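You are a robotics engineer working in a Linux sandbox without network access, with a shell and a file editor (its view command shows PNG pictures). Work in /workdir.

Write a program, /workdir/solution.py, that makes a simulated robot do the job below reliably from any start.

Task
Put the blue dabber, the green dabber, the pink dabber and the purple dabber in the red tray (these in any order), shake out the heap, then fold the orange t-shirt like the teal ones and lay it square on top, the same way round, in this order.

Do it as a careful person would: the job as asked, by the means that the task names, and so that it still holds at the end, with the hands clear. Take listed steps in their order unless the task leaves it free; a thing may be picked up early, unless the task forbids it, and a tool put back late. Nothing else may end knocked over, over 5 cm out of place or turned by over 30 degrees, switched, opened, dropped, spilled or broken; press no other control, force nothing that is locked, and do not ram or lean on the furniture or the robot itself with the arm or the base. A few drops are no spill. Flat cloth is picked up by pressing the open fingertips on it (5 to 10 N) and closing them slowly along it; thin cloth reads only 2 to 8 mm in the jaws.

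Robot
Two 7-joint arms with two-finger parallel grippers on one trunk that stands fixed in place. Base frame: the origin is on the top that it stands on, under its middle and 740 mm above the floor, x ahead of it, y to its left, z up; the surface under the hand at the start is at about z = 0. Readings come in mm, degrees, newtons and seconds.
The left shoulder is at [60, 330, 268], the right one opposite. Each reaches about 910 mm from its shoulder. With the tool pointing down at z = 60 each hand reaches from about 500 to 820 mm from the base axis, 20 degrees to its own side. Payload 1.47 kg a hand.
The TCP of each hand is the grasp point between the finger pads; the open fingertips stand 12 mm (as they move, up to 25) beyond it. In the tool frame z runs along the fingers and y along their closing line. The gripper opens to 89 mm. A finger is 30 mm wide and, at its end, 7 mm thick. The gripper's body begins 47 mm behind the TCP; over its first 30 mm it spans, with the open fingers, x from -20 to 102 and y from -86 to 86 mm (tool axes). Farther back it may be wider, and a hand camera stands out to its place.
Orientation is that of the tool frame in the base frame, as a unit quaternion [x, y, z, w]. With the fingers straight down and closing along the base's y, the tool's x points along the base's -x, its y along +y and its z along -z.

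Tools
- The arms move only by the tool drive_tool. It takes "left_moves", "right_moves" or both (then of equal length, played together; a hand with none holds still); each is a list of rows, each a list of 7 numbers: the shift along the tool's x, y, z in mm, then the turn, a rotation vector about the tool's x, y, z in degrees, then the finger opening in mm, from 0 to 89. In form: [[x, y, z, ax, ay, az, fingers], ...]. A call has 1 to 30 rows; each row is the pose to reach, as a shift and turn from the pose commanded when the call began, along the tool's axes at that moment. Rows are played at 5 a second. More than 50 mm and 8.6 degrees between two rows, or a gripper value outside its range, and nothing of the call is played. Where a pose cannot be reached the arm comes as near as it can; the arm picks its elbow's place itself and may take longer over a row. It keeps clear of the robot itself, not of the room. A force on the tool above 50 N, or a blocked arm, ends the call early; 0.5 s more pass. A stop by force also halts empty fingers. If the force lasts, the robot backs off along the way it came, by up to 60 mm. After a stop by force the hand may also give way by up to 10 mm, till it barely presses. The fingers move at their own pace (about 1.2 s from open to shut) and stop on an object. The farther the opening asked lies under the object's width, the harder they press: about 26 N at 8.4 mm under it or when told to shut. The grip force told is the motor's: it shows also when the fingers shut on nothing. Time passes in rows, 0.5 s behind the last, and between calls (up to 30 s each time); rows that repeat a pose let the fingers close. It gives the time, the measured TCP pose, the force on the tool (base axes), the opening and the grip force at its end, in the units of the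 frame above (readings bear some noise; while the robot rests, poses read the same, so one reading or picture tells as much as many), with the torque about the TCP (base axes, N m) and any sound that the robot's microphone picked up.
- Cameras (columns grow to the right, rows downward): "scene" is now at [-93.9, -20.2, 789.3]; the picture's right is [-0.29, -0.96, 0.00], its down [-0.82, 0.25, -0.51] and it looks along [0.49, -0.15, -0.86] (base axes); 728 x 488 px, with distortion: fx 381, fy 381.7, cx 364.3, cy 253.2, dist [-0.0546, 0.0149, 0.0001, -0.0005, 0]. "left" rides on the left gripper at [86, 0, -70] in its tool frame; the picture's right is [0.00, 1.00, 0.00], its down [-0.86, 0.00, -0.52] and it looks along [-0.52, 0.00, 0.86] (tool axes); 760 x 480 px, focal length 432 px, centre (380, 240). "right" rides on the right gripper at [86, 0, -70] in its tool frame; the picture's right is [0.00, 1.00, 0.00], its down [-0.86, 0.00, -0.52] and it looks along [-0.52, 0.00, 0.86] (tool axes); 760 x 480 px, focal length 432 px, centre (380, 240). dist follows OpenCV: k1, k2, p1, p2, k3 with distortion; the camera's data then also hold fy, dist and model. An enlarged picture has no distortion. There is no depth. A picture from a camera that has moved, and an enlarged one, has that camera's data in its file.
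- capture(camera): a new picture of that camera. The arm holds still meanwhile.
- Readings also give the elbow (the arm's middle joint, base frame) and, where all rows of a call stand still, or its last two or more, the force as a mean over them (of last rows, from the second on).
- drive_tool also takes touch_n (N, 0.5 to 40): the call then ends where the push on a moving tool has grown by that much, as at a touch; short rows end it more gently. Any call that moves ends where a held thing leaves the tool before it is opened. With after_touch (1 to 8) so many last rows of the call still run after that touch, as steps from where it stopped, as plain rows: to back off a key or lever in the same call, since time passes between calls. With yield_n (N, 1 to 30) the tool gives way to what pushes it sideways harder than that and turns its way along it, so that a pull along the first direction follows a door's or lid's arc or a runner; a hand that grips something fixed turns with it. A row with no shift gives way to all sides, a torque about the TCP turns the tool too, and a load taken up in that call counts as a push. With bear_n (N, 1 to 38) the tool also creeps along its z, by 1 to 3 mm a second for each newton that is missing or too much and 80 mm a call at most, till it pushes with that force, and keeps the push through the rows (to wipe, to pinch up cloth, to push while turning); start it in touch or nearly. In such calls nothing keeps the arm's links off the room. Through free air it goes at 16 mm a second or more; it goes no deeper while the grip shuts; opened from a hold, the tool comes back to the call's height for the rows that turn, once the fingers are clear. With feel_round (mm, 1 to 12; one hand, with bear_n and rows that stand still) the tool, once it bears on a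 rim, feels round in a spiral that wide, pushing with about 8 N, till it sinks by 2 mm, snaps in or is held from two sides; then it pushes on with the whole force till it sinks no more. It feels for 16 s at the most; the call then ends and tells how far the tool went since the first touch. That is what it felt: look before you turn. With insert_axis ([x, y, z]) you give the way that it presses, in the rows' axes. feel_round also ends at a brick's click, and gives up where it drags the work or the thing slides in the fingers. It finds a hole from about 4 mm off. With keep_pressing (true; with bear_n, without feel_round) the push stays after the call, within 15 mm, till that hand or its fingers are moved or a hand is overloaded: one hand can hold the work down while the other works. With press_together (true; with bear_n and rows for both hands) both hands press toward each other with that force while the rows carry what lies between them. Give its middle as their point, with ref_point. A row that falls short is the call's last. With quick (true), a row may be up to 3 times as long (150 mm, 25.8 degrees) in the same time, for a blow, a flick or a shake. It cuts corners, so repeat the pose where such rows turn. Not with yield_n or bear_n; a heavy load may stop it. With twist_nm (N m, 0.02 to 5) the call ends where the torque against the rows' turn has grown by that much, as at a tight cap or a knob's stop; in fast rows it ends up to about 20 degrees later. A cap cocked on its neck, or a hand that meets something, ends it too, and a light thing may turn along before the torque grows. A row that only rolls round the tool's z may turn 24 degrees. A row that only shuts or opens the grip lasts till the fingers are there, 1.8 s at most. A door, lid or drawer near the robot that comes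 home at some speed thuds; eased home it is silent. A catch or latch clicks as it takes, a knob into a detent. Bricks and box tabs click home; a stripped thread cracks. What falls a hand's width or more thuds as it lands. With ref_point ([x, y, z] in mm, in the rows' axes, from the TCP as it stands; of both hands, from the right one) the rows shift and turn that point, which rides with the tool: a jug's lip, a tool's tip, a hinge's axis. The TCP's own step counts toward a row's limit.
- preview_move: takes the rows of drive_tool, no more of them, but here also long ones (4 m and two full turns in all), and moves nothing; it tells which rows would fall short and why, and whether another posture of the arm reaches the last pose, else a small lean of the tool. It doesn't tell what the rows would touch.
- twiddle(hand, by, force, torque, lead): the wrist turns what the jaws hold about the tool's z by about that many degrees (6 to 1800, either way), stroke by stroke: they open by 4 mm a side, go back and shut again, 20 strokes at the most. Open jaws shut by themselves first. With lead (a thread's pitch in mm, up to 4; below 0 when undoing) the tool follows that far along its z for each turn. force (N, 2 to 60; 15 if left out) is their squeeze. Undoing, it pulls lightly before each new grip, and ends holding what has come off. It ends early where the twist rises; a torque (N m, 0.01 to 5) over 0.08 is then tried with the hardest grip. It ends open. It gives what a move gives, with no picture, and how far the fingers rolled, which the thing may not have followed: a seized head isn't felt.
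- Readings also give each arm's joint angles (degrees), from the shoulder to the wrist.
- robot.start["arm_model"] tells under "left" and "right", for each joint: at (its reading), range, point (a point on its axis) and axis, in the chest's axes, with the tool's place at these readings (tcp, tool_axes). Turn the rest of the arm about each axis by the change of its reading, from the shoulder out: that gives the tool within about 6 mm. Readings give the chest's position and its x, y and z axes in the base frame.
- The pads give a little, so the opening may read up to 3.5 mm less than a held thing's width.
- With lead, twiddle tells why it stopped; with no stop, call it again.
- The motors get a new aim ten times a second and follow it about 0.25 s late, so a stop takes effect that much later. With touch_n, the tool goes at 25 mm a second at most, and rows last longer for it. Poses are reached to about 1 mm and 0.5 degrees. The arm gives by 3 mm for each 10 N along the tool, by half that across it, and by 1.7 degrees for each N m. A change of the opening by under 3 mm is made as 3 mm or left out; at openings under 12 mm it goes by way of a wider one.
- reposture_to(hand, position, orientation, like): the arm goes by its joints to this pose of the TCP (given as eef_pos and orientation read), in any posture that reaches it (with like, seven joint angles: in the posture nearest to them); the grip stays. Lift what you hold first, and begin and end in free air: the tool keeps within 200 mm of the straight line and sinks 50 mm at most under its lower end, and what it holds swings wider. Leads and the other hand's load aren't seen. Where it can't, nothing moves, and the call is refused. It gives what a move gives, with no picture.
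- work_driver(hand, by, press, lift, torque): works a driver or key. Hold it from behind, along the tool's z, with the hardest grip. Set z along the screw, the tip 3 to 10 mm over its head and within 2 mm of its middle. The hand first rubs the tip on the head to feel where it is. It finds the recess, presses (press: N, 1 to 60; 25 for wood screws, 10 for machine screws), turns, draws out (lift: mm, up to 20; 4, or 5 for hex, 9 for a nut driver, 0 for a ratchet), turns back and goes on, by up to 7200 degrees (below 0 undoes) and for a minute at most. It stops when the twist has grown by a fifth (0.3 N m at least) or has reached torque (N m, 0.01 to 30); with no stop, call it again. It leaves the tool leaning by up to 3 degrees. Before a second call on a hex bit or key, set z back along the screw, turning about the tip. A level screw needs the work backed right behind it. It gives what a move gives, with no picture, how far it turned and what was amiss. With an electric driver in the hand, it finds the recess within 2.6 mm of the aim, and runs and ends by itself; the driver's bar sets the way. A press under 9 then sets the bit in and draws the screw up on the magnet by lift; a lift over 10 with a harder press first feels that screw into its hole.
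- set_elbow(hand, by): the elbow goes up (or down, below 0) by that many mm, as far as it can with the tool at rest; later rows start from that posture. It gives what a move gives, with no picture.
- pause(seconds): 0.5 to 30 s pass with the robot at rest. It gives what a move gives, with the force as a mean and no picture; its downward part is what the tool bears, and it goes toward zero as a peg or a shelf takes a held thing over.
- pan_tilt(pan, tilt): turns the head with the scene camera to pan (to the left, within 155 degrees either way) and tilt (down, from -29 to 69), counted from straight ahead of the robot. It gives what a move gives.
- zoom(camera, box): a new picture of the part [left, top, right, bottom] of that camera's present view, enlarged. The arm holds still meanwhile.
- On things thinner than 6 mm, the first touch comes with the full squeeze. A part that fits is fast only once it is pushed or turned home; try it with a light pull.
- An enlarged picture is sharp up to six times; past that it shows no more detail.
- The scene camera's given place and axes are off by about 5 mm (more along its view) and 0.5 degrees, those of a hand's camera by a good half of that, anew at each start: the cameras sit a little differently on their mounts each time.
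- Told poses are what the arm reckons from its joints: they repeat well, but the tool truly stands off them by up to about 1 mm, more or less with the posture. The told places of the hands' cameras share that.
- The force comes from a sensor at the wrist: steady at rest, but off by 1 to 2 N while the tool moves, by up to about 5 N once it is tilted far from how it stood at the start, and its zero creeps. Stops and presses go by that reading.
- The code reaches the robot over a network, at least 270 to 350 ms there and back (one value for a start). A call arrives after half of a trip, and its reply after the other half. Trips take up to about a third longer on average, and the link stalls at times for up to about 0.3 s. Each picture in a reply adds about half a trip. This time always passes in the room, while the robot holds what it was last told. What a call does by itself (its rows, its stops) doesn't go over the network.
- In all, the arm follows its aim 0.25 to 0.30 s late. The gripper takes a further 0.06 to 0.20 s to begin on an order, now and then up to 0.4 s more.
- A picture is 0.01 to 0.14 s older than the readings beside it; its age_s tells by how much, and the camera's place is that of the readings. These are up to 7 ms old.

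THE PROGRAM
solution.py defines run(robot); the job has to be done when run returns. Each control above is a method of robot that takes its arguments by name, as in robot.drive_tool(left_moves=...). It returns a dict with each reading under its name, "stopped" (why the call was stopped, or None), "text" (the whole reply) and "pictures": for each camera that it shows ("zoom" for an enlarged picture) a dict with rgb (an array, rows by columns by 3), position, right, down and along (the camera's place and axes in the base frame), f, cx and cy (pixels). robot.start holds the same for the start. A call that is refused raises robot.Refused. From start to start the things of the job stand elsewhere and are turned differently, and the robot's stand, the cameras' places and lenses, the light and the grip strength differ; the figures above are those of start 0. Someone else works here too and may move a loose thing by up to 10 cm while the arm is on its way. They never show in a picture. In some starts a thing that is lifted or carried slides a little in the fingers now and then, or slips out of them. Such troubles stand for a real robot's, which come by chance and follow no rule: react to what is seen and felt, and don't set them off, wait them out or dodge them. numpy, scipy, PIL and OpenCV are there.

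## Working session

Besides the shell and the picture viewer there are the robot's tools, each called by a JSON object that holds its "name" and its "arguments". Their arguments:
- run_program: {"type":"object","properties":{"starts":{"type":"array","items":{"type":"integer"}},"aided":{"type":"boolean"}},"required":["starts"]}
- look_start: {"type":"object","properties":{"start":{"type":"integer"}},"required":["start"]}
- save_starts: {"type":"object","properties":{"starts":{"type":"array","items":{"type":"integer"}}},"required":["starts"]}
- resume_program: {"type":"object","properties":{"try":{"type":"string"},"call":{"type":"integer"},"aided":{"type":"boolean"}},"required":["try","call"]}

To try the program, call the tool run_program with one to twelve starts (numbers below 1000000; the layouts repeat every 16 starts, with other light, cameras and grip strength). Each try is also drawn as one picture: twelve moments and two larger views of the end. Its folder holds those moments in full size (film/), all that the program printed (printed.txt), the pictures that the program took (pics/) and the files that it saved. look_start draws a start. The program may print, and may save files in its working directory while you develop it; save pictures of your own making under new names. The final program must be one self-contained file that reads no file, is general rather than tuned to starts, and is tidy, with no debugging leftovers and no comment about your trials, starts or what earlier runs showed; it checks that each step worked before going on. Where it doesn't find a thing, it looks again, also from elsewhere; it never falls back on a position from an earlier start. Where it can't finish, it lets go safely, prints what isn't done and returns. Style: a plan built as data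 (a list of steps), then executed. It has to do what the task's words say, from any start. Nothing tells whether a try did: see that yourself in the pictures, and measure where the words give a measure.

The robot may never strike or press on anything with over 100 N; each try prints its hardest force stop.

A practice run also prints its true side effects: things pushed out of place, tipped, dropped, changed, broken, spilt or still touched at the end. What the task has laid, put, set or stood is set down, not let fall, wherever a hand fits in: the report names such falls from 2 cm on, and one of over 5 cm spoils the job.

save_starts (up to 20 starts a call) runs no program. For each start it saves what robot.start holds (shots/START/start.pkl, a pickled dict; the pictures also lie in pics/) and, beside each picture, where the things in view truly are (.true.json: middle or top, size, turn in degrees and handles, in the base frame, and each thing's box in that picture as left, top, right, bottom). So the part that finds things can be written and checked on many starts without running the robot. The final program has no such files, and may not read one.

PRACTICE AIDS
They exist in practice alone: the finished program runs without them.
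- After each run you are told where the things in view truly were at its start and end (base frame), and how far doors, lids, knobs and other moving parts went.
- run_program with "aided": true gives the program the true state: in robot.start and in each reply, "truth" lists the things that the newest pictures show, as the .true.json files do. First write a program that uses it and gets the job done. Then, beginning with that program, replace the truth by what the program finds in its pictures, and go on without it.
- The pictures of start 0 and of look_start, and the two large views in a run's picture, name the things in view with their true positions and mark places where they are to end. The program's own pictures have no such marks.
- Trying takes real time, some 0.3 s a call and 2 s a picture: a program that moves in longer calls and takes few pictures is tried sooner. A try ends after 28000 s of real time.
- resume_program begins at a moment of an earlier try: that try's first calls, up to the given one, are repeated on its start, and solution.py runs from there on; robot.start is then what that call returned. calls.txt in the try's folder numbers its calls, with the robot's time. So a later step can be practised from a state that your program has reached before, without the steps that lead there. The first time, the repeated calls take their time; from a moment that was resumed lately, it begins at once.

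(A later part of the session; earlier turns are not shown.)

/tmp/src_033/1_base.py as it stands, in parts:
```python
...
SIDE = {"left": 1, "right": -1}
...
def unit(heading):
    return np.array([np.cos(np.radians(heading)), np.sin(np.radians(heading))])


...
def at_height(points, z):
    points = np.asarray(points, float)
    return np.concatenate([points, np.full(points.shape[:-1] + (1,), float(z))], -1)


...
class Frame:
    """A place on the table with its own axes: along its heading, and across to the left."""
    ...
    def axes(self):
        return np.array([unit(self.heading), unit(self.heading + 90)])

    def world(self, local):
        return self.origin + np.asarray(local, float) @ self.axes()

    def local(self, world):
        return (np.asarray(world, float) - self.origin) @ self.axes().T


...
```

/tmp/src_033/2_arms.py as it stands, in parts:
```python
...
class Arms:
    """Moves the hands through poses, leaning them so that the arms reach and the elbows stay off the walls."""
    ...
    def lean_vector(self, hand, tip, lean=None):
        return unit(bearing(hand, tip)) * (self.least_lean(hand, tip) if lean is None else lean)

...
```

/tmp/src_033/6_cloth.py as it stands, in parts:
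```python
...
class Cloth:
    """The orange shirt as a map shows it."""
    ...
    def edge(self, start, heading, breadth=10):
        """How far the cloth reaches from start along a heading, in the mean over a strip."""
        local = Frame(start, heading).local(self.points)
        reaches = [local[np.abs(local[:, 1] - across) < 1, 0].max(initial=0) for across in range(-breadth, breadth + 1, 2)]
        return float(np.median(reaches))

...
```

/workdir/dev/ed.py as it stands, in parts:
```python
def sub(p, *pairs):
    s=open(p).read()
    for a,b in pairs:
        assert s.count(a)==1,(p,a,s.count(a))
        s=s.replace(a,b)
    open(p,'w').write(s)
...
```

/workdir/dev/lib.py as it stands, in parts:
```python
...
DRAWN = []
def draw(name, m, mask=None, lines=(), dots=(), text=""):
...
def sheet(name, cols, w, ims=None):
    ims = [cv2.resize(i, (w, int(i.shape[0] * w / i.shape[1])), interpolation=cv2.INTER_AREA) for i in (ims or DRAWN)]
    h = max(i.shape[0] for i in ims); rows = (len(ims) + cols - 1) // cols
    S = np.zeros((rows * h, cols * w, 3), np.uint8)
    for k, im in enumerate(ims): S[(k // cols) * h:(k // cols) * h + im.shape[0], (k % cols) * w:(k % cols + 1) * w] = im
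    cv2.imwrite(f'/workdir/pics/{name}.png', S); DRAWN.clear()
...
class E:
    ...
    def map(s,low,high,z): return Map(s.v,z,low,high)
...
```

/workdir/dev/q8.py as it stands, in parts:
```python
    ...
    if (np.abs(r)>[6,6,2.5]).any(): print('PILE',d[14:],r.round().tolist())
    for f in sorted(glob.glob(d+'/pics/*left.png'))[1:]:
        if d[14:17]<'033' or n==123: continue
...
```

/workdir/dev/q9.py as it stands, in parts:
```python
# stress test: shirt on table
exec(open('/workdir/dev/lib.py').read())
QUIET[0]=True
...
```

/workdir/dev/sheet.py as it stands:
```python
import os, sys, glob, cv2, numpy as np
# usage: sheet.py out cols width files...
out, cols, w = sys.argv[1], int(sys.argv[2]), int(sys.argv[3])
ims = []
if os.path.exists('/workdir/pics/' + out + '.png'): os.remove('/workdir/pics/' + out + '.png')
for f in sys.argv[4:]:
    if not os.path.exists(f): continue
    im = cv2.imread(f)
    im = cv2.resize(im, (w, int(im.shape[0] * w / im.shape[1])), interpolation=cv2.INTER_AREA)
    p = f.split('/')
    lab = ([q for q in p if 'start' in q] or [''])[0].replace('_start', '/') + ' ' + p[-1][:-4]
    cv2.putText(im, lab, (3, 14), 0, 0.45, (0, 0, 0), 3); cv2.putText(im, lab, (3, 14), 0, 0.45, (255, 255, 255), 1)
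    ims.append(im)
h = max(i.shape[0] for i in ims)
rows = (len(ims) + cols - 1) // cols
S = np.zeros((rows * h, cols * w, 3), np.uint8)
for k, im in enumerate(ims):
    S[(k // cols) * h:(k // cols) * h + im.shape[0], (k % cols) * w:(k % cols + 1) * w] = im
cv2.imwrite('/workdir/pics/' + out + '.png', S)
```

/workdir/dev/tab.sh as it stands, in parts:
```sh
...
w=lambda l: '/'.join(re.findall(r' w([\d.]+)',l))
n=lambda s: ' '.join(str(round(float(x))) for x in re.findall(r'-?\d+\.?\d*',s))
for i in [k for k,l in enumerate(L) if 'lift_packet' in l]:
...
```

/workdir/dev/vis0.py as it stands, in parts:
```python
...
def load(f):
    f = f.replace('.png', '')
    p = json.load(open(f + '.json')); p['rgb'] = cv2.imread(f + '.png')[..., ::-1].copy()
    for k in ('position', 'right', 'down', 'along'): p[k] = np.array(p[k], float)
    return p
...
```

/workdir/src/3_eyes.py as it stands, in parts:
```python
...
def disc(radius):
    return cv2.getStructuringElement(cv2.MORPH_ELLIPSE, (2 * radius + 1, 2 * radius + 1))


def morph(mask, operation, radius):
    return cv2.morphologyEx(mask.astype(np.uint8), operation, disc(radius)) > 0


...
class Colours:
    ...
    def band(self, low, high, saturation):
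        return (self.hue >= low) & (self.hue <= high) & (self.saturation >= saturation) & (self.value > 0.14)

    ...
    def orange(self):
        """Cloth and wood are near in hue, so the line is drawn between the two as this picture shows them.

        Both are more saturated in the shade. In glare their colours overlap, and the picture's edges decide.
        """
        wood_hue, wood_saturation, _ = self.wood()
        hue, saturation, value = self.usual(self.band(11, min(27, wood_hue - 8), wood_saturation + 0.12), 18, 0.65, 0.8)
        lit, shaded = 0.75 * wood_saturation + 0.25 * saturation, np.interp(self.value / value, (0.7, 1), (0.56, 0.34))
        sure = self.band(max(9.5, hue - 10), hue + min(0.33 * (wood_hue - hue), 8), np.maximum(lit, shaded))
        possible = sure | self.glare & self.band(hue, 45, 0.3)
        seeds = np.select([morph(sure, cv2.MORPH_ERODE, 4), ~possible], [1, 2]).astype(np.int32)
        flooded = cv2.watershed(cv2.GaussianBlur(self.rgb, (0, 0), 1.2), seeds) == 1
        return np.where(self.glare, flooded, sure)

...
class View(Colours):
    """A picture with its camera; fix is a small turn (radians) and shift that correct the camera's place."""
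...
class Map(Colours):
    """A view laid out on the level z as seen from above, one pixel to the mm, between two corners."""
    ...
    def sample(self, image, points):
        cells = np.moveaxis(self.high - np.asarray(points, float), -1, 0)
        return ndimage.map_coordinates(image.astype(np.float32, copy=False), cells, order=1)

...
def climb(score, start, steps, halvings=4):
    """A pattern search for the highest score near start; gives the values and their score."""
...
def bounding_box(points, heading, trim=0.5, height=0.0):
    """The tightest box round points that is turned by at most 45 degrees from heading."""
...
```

View /workdir/pics/b.png

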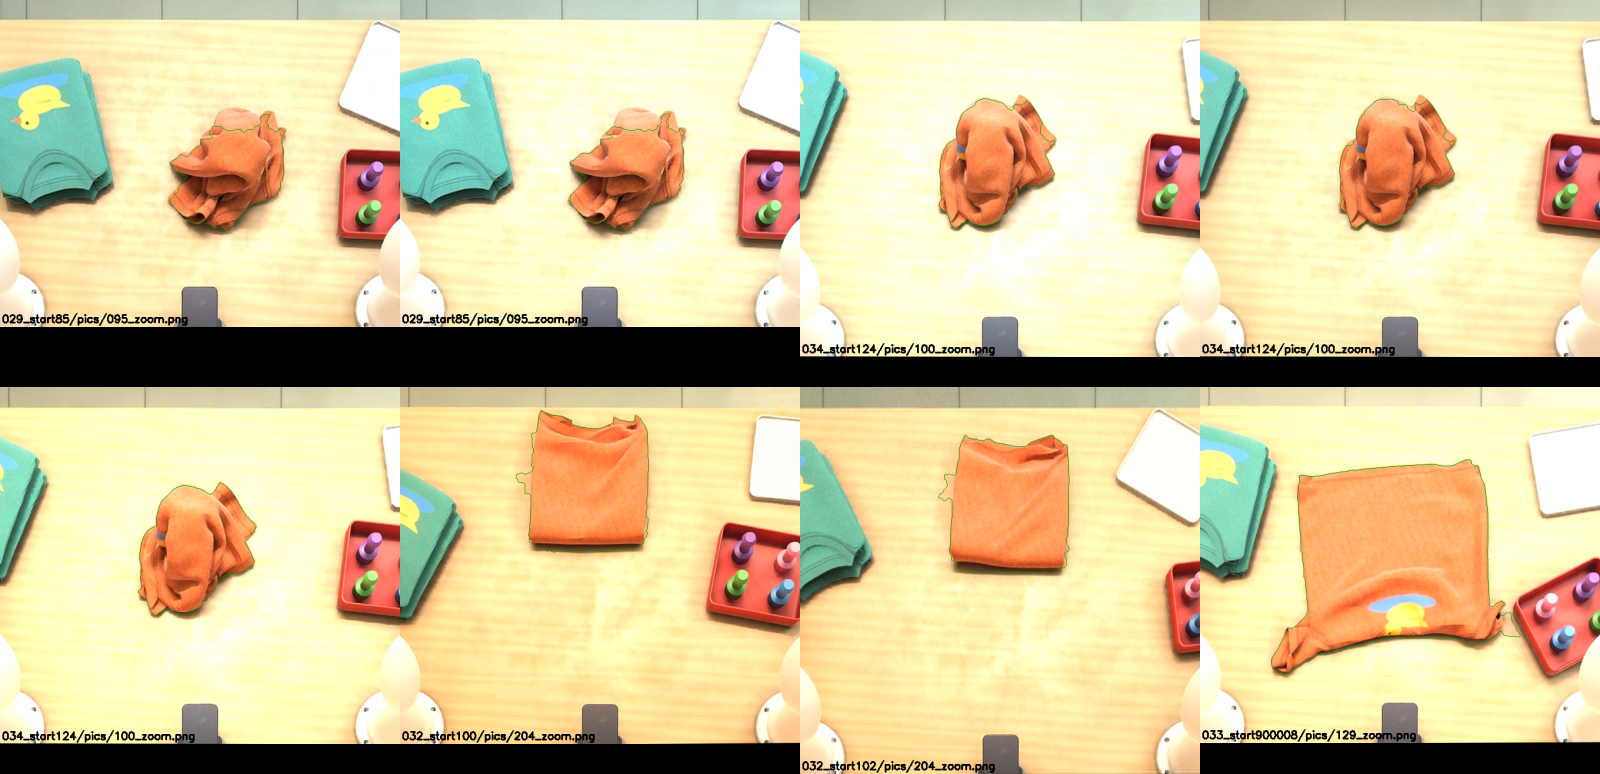

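```bash
cd /workdir && cat > /tmp/e.py <<'EOF'
exec(open('/workdir/dev/ed.py').read())
sub('/workdir/src/3_eyes.py',
('''        lit, shaded = 0.75 * wood_saturation + 0.25 * saturation, np.interp(self.value / value, (0.7, 1), (0.56, 0.34))
        sure = self.band(max(9.5, hue - 10), hue + min(0.33 * (wood_hue - hue), 8), np.maximum(lit, shaded))
''','''        sure = self.band(max(9.5, hue - 10), hue + min(0.33 * (wood_hue - hue), 8),
                         np.interp(self.value / value, (0.7, 1, 1.1), (0.56, 0.42, 0.36)))
'''))
EOF
python3 /tmp/e.py; python3 dev/q8.py;  python3 dev/q9.py | head -5; cd runs; python3 ../dev/sheet.py a 8 235 034_start116/d1*.png 034_start118/d1[0-9]*.png 034_start126/d[12]*.png 034_start113/d1[0-6]*png; grep -B9 "SETBACK stopped" 034_start126/log.txt | cut -c1-250
```

```text
TOP 034_start121/pics/226_left.png [[219, 185, 95, 10], [218, 184, 94, 10], [218, 184, 94, 10], [217, 186, 94, 10], [141, 191, 75, 0], [218, 185, 95, 10]]
TOP 034_start121/pics/376_left.png [[220, 184, 93, 10], [131, 193, 80, 0], [131, 194, 79, 0], [216, 183, 91, 10], [130, 184, 84, 0], [220, 184, 94, 10]]
TOP 034_start124/pics/405_left.png [[220, 198, 87, 10], [219, 198, 87, 10], [219, 199, 86, 10], [218, 198, 86, 10], [214, 197, 80, 10], [219, 198, 87, 10]]
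[ 0.9  0.3 -0.1] [1.7 1.3 0.4] [5.4 3.  1.1]
[(2945, 3454), (519, 1966), (316, 855), (163, 1438), (113, 1344), (78, 573), (54, 874), (36, 1115), (17, 864), (0, 720), (0, 774), (0, 434), (0, 931), (0, 313), (0, 1363), (0, 1532), (0, 212), (0, 1330), (0, 394), (0, 781)]
[(2945, 3454), (2663, 2992), (598, 1843), (542, 1652), (400, 1134), (346, 1978), (299, 496), (235, 1181), (180, 1115), (156, 271), (156, 271), (148, 1406)]
(np.int64(2945), np.int64(3454), ('029_start85/pics/095_zoom.png', (1, 1, 1)))
(np.int64(2838), np.int64(3372), ('029_start85/pics/095_zoom.png', (1.03, 1.08, 1.12)))
(np.int64(2700), np.int64(3077), ('034_start124/pics/100_zoom.png', (1.03, 1.08, 1.12)))
    heading -65.96034785527868 170.3926737433982
#295 repos pinch t=559/2295 |l [348,174,145] w21.5 F[0,0,0] e[11,358] j-1,-128 
#296 reposture_to REFUSED it found no way there; nothing moved
#297 drive pinch t=563/2301 |r [197,101,144] w22.5 F[3,-17,4] e[91,-275] j56,54 
    fresh 0
#299 drive pinch t=565/2305 |l [344,180,83] w39.5 F[-3,16,-4] e[45,341] j-2,-131 |r [196,100,86] w40.5 F[3,-16,4] e[137,-256] j51,63 
#300 drive pinch t=568/2312 |l [344,180,28] w39.5 F[-3,16,-4] e[97,311] j-2,-132 |r [196,100,31] w40.5 F[3,-16,4] e[176,-231] j44,73 
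#301 drive pinch t=571/2331 |l [352,165,27] w3.5 F[-5,19,9] e[107,303] j-0,-130 |r [202,85,29] w2.8 F[4,-14,5] e[174,-239] j45,71 
#302 drive carry t=574/2358 |l [414,81,434] w3.5 F[-1,0,1] e[65,325] j2,-127 |r [264,14,437] w2.8 F[0,-1,1] e[-8,-307] j38,30 stopped in row 12 (left hand): the force on the tool passed its limit at 50 N (the readings are from after the stop) (hand o
    SETBACK stopped in row 12 (left hand): the force on the tool passed its limit at 50 N (the readings are from after the stop) (hand on the other arm); the commanded pose is now the measured one
```

View /workdir/pics/a.png

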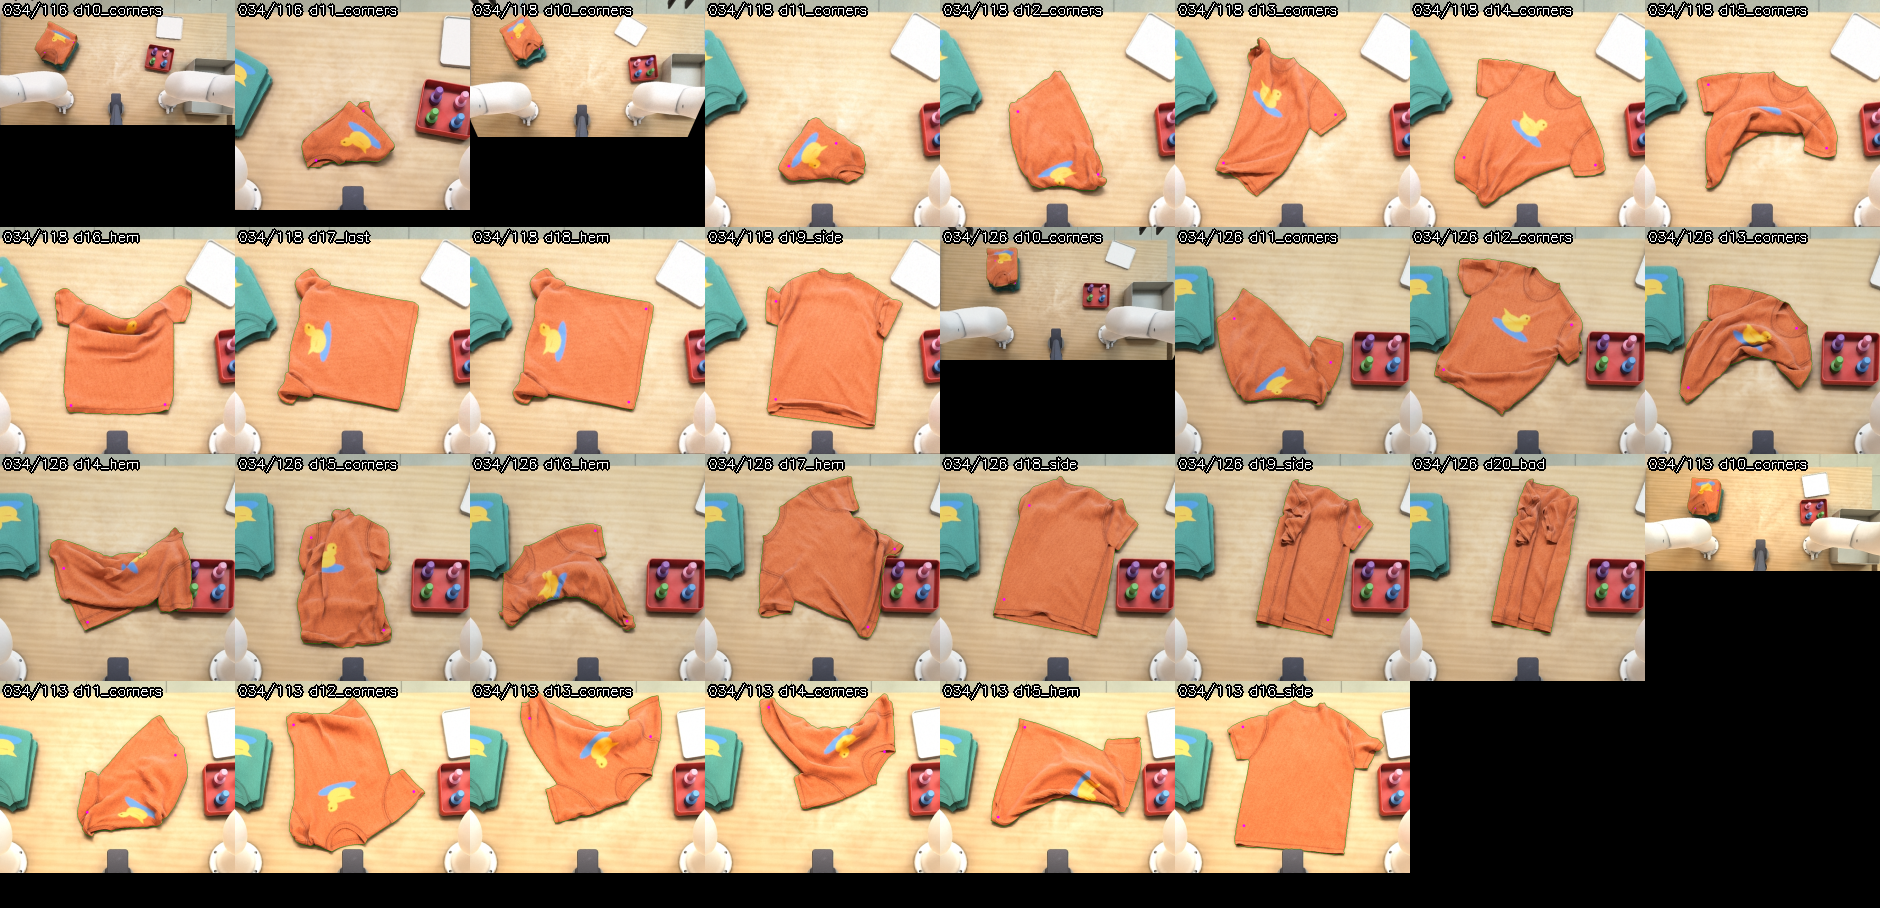

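```bash
cd /workdir/runs; grep "flat?" 034_start126/log.txt | tail -3 | cut -c1-220; python3 - <<'EOF'
import glob,re
import numpy as np
R=[]
for f in glob.glob('/workdir/runs/03[34]*/log.txt'):
    for l in open(f):
        if 'flat?' in l:
            b=re.findall(r'\[([^\]]*)\]',l); v=[[float(x) for x in q.split()] for q in b]
            if len(v[3])==2: R.append((max(v[3]),min(v[1]),max(v[1]),f[14:-8]))
print(sorted(R)[::-1])
EOF
python3 ../dev/sheet.py a 3 500 $(ls 034_start116/pics/*zoom.png | tail -2| head -1) 034_start118/pics/222_zoom.png 034_start118/pics/499_zoom.png
```

```text
    flat? [187.1 38. ] -13.5 hem 8 widths [307.7 308.1 305.4 301. ] top [ -3.6 -14.8 -5.2 -0.3 -6.3] beyond []
    flat? [185.3 32. ] -12.1 hem 6 widths [227.3 229.7 228.9 227.7] top [ -5.5 -13.6 -4.8 -9.2] beyond [-7.9]
    flat? [183. 21.3] -12.7 hem 6 widths [177.4 181.6 182.8 182.2 177.1 170.1] top [-24.5 -1.3 -11.7] beyond [5. 6.3]
[(8.2, 177.2, 188.3, '033_start512004'), (8.1, 159.4, 169.5, '034_start124'), (7.4, 164.7, 178.7, '034_start117'), (6.4, 172.3, 181.5, '034_start117'), (6.3, 170.1, 182.8, '034_start126'), (5.6, 176.8, 183.5, '033_start600005'), (5.4, 175.5, 183.0, '034_start119'), (5.3, 178.5, 181.0, '034_start116'), (5.0, 178.1, 181.0, '033_start400003'), (4.1, 166.2, 176.9, '034_start127'), (3.8, 165.3, 173.2, '033_start7885'), (3.4, 172.4, 177.4, '033_start712006'), (3.2, 172.8, 177.7, '034_start127'), (2.9, 174.3, 177.4, '033_start314162'), (2.7, 171.6, 176.4, '034_start118'), (2.0, 167.9, 174.7, '034_start126'), (1.9, 172.1, 175.8, '034_start113'), (1.9, 171.8, 174.3, '034_start120'), (1.7, 170.4, 174.2, '034_start118'), (1.6, 165.7, 172.7, '034_start112'), (1.3, 171.7, 173.4, '033_start990009'), (1.3, 171.1, 173.3, '033_start45610'), (1.2, 168.1, 173.0, '034_start121'),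 (1.1, 170.2, 174.0, '033_start160000'), (1.1, 167.4, 174.0, '034_start121'), (0.9, 169.4, 173.4, '034_start124'), (0.5, 168.7, 172.7, '034_start120'), (0.5, 166.7, 172.2, '034_start112'), (0.2, 151.6, 169.2, '033_start271841'), (-0.0, 167.9, 171.5, '034_start113'), (-2.7, 160.8, 166.6, '034_start119')]
```

View /workdir/pics/a.png

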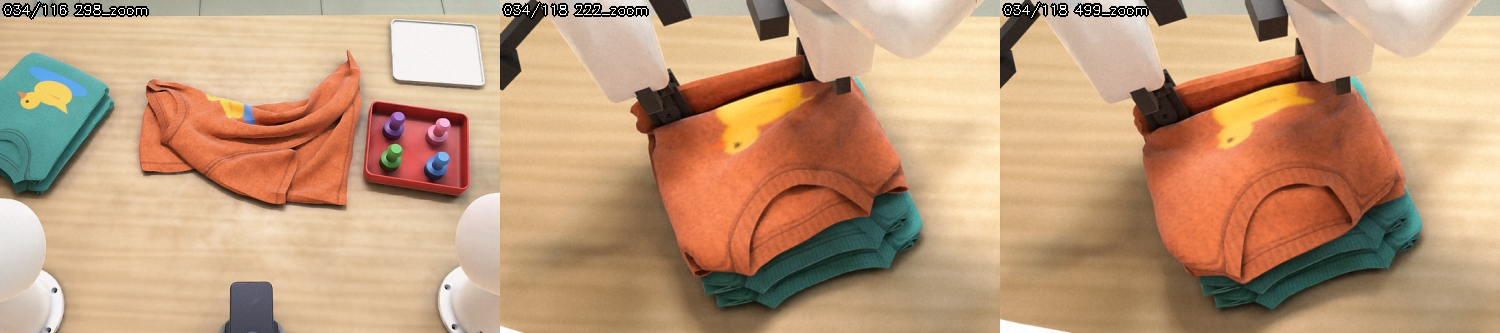

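```bash
cd /workdir && cat > dev/q10.py <<'EOF'
exec(open('/workdir/dev/lib.py').read())
import re
def nums(s): return [float(x) for x in re.findall(r'-?\d+\.?\d*',s.replace('float64',''))]
A=Arms.__new__(Arms); A.back_wall=-250; A.side_wall=700
R=[]
for d in sorted(glob.glob(f'/workdir/runs/{sys.argv[1]}*')):
    L=open(d+'/log.txt').read().split('\n')
    for i,l in enumerate(L):
        if l.startswith('    pile'): v=nums(l); p=Frame(np.array(v[:2]),v[2])
        if l.startswith('    final'):
            v=nums(l); ls=[]
            for h,s in SIDE.items():
                ls+=list(p.axes()@A.lean_vector(h,at_height(p.world([78,65*s]),59)))
            R.append([int(d.split('start')[1])%16,p.heading,*ls,*v[:8]])
R=np.array(sorted(R,key=lambda r:r[4])); print('lay head  Lal Lac Ral Rac | FL | NL | NR | FR'); print(R.round().astype(int)); print(R.mean(0), R.std(0))
EOF
python3 dev/q10.py 034
```

```text
lay head  Lal Lac Ral Rac | FL | NL | NR | FR
[[  1 -10   0   0   0   0  -1  -3   6 -14  16  -1   8  10]
 [  1 -10   0   0   0   0  -4  -3  10   2   5   8  -9   2]
 [  4 -29   0   0   0   0  -3   8   9   5  12  -6   0  -4]
 [  5  12   0   0   0   0  -6   8   4   0  11 -16   1  -8]
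 [  5  12   0   0   0   0  -1   1   5   7   0   2  -6  -4]
 [  7  -2   0   0   0   0  -8  -4   3  -4   2  -3  -8  -4]
 [  7  -2   0   0   0   0  -5 -10   0 -10   0   0  -5   0]
 [ 15 -15   0   0   0   0   2  -2  14  -7  18  -6   6  -1]
 [ 15 -15   0   0   0   0  -4   2  14  -2  18   0   0   5]
 [  8 -16   0   0   2   4  -7  -1   4  -8  10  -3  -1   4]
 [  8 -16   0   0   2   4   1   3  15   3  15   3   1   3]
 [ 12 -23   0   0   2  12  -5   2  -2  -2   2   6  -2  10]
 [ 12 -23   0   0   2  12 -17  20  -5 -12  24 -19  11  12]
 [ 14   1   0   0   7   9   6  -8  14  -8  14  -3   6  -3]
 [  0  28   0   0   9   5  -6   1   4  -8  11   1   2  10]
 [  0  28   0   0   9   5   0   3  15  -1  18   3   3   6]
 [  6  26   0   0  23  12  -4   9  17 -18  41 -18  20   9]
 [  6  26   0   0  23  12  -4   8  16 -13  36 -19  16   2]]
[ 7.  -1.4  0.   0.   4.4  4.1 -3.6  1.8  8.1 -4.9 14.  -3.9  2.4  2.8] [ 4.8 18.6  0.   0.   7.2  4.8  4.7  6.7  6.5  6.7 11.   8.2  7.7  5.9]
```

```bash
cd /workdir && grep -h "^    heading" runs/0[23]*/log.txt | awk '{print int($3)}' | sort -n | head -12 | tr '\n' ' '; echo; cat > dev/q11.py <<'EOF'
exec(open('/workdir/dev/lib.py').read())
import re
def nums(s): return [float(x) for x in re.findall(r'-?\d+\.?\d*',s.replace('float64',''))]
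def find_collar(cloth, packet):
    """Fits an arch to the collar's seam; gives its apex/base in the packet's frame"""
    shade = cv2.GaussianBlur(np.log(cloth.map.rgb[..., 2] + 10.0).astype(np.float32), (0, 0), 0.8)
    lines = np.minimum(cv2.morphologyEx(shade, cv2.MORPH_BLACKHAT, disc(4)), 0.2) * morph(cloth.mask, cv2.MORPH_ERODE, 3)
    lines = cv2.GaussianBlur(lines, (0, 0), 2)
    arch = unit(np.arange(-75, 76, 5)).T
    def pts(v): return packet.world(v[:2] + arch * [58, v[2]])
    def score(v): return cloth.map.sample(lines, pts(v)).mean()
    start = max((np.array(v, float) for v in product(range(-115, -74, 5), range(-40, 41, 5), (46,52))), key=score)
    v, s = climb(score, start, [3, 3, 2])
    return v, s, pts(v), np.median(lines[cloth.mask])
for d in sorted(glob.glob('/workdir/runs/03[34]*')):
    L=open(d+'/log.txt').read().split('\n'); fs=sorted(glob.glob(d+'/pics/*left.png'))[1:]
    P=[l for l in L if l.startswith('    pile')]
    if not P: continue
    v=nums(P[-1]); p=Frame(np.array(v[:2]),v[2]); T=[nums(l.split('neck')[1])[:2] for l in L if l.startswith('    T ')]
    for k,f in enumerate(fs):
        cl=Cloth(Map(View(load(f)),54,p.origin-190,p.origin+190)); b=bounding_box(cl.points,p.heading,.1)
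        v,s,pts,base=find_collar(cl,b)
        out=[]
        for side in (1,-1):
            e=[cl.edge(b.world([a,0]),b.heading+90*side,2) for a in range(-70,95,10)]; out.append(max(e)-np.median(e))
        print(d[14:],v,round(s,3),round(float(base),3),'true',b.local(p.world(T[min(k,len(T)-1)])) if T else '', 'out',np.array(out))
        draw('x',cl.map,None,[pts]); DRAWN[-1]=DRAWN[-1][40:-30,40:-40]
sheet('b',10,190)
EOF
python3 dev/q11.py
```

```text
170 238 260 260 262 263 264 266 266 266 267 267 
033_start160000 [-113.1   13.5   49.5] 0.086 0.015 true  out [3.3 1.3]
033_start314162 [-116.9    9.2   47.2] 0.097 0.021 true  out [2.3 2.5]
033_start400003 [-119.5   -5.    53.8] 0.082 0.015 true  out [8.1 2.2]
033_start45610 [-113.1    8.9   50.8] 0.088 0.015 true  out [5.  2.3]
033_start512004 [-115.4    2.8   51. ] 0.101 0.025 true  out [2.8 1.9]
033_start600005 [-113.4   17.6   49. ] 0.08 0.016 true  out [1.5 1.2]
033_start712006 [-116.5   -0.4   48.2] 0.079 0.019 true  out [11.7  7.5]
033_start7885 [-111.1   16.1   46. ] 0.083 0.019 true  out [7.1 4.3]
033_start990009 [-114.2    4.2   50. ] 0.099 0.021 true  out [2.8 6.4]
034_start112 [-108.1   -0.4   43.8] 0.086 0.017 true [-108.9   -7.7] out [3.1 3.7]
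034_start112 [-105.5    4.6   43.8] 0.099 0.018 true [-105.     1.2] out [5.4 1.4]
034_start113 [-107.4   15.4   41.5] 0.077 0.022 true [-104.7   12. ] out [2. 2.]
034_start113 [-119.5   27.    48. ] 0.098 0.02 true [-96.6  18.9] out [0.2 2.2]
034_start116 [-110.    -1.9   51. ] 0.094 0.017 true [-103.    -6.5] out [4.3 1.4]
034_start117 [-108.4   -3.9   48. ] 0.093 0.022 true [-104.4   -7.6] out [8.2 3.2]
034_start117 [-116.5    3.1   44.5] 0.107 0.02 true [-102.1    6.9] out [12.   3.8]
034_start118 [-112.     0.8   49.8] 0.092 0.017 true [-101.5   -4.3] out [4.1 3. ]
034_start118 [-104.5    0.4   49. ] 0.086 0.017 true [-107.9    4.5] out [4.1 3.5]
034_start119 [-114.5    6.9   48.8] 0.089 0.017 true [-102.1    8.4] out [1.9 1.7]
034_start119 [-118.4    8.6   40.2] 0.088 0.018 true [-99.6  20.1] out [1.9 4.8]
034_start120 [-115.4    1.5   40.8] 0.113 0.018 true [-104.4    4. ] out [2.  2.8]
034_start120 [-107.2   -6.5   55.5] 0.072 0.017 true [-100.8  -15.7] out [7.2 2.5]
034_start121 [-115.     8.5   49. ] 0.083 0.014 true [-104.4   14.2] out [2.5 2.6]
034_start121 [-113.1    8.5   51.5] 0.076 0.013 true [-102.7    8.1] out [3.  1.9]
034_start124 [-118.    15.4   51.5] 0.071 0.015 true [-104.2    4.2] out [3.  1.5]
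034_start124 [-114.2  -18.9   46.2] 0.092 0.016 true [-100.6  -13.5] out [14.1  6.8]
034_start126 [-101.9    4.6   47. ] 0.091 0.018 true [-112.3    6.6] out [1.4 2. ]
034_start127 [-113.5   12.6   51.5] 0.096 0.02 true [-111.9    5.3] out [2.1 3.4]
034_start127 [-113.1   17.2   42.8] 0.11 0.019 true [-108.8   18.1] out [5.5 3.7]
```

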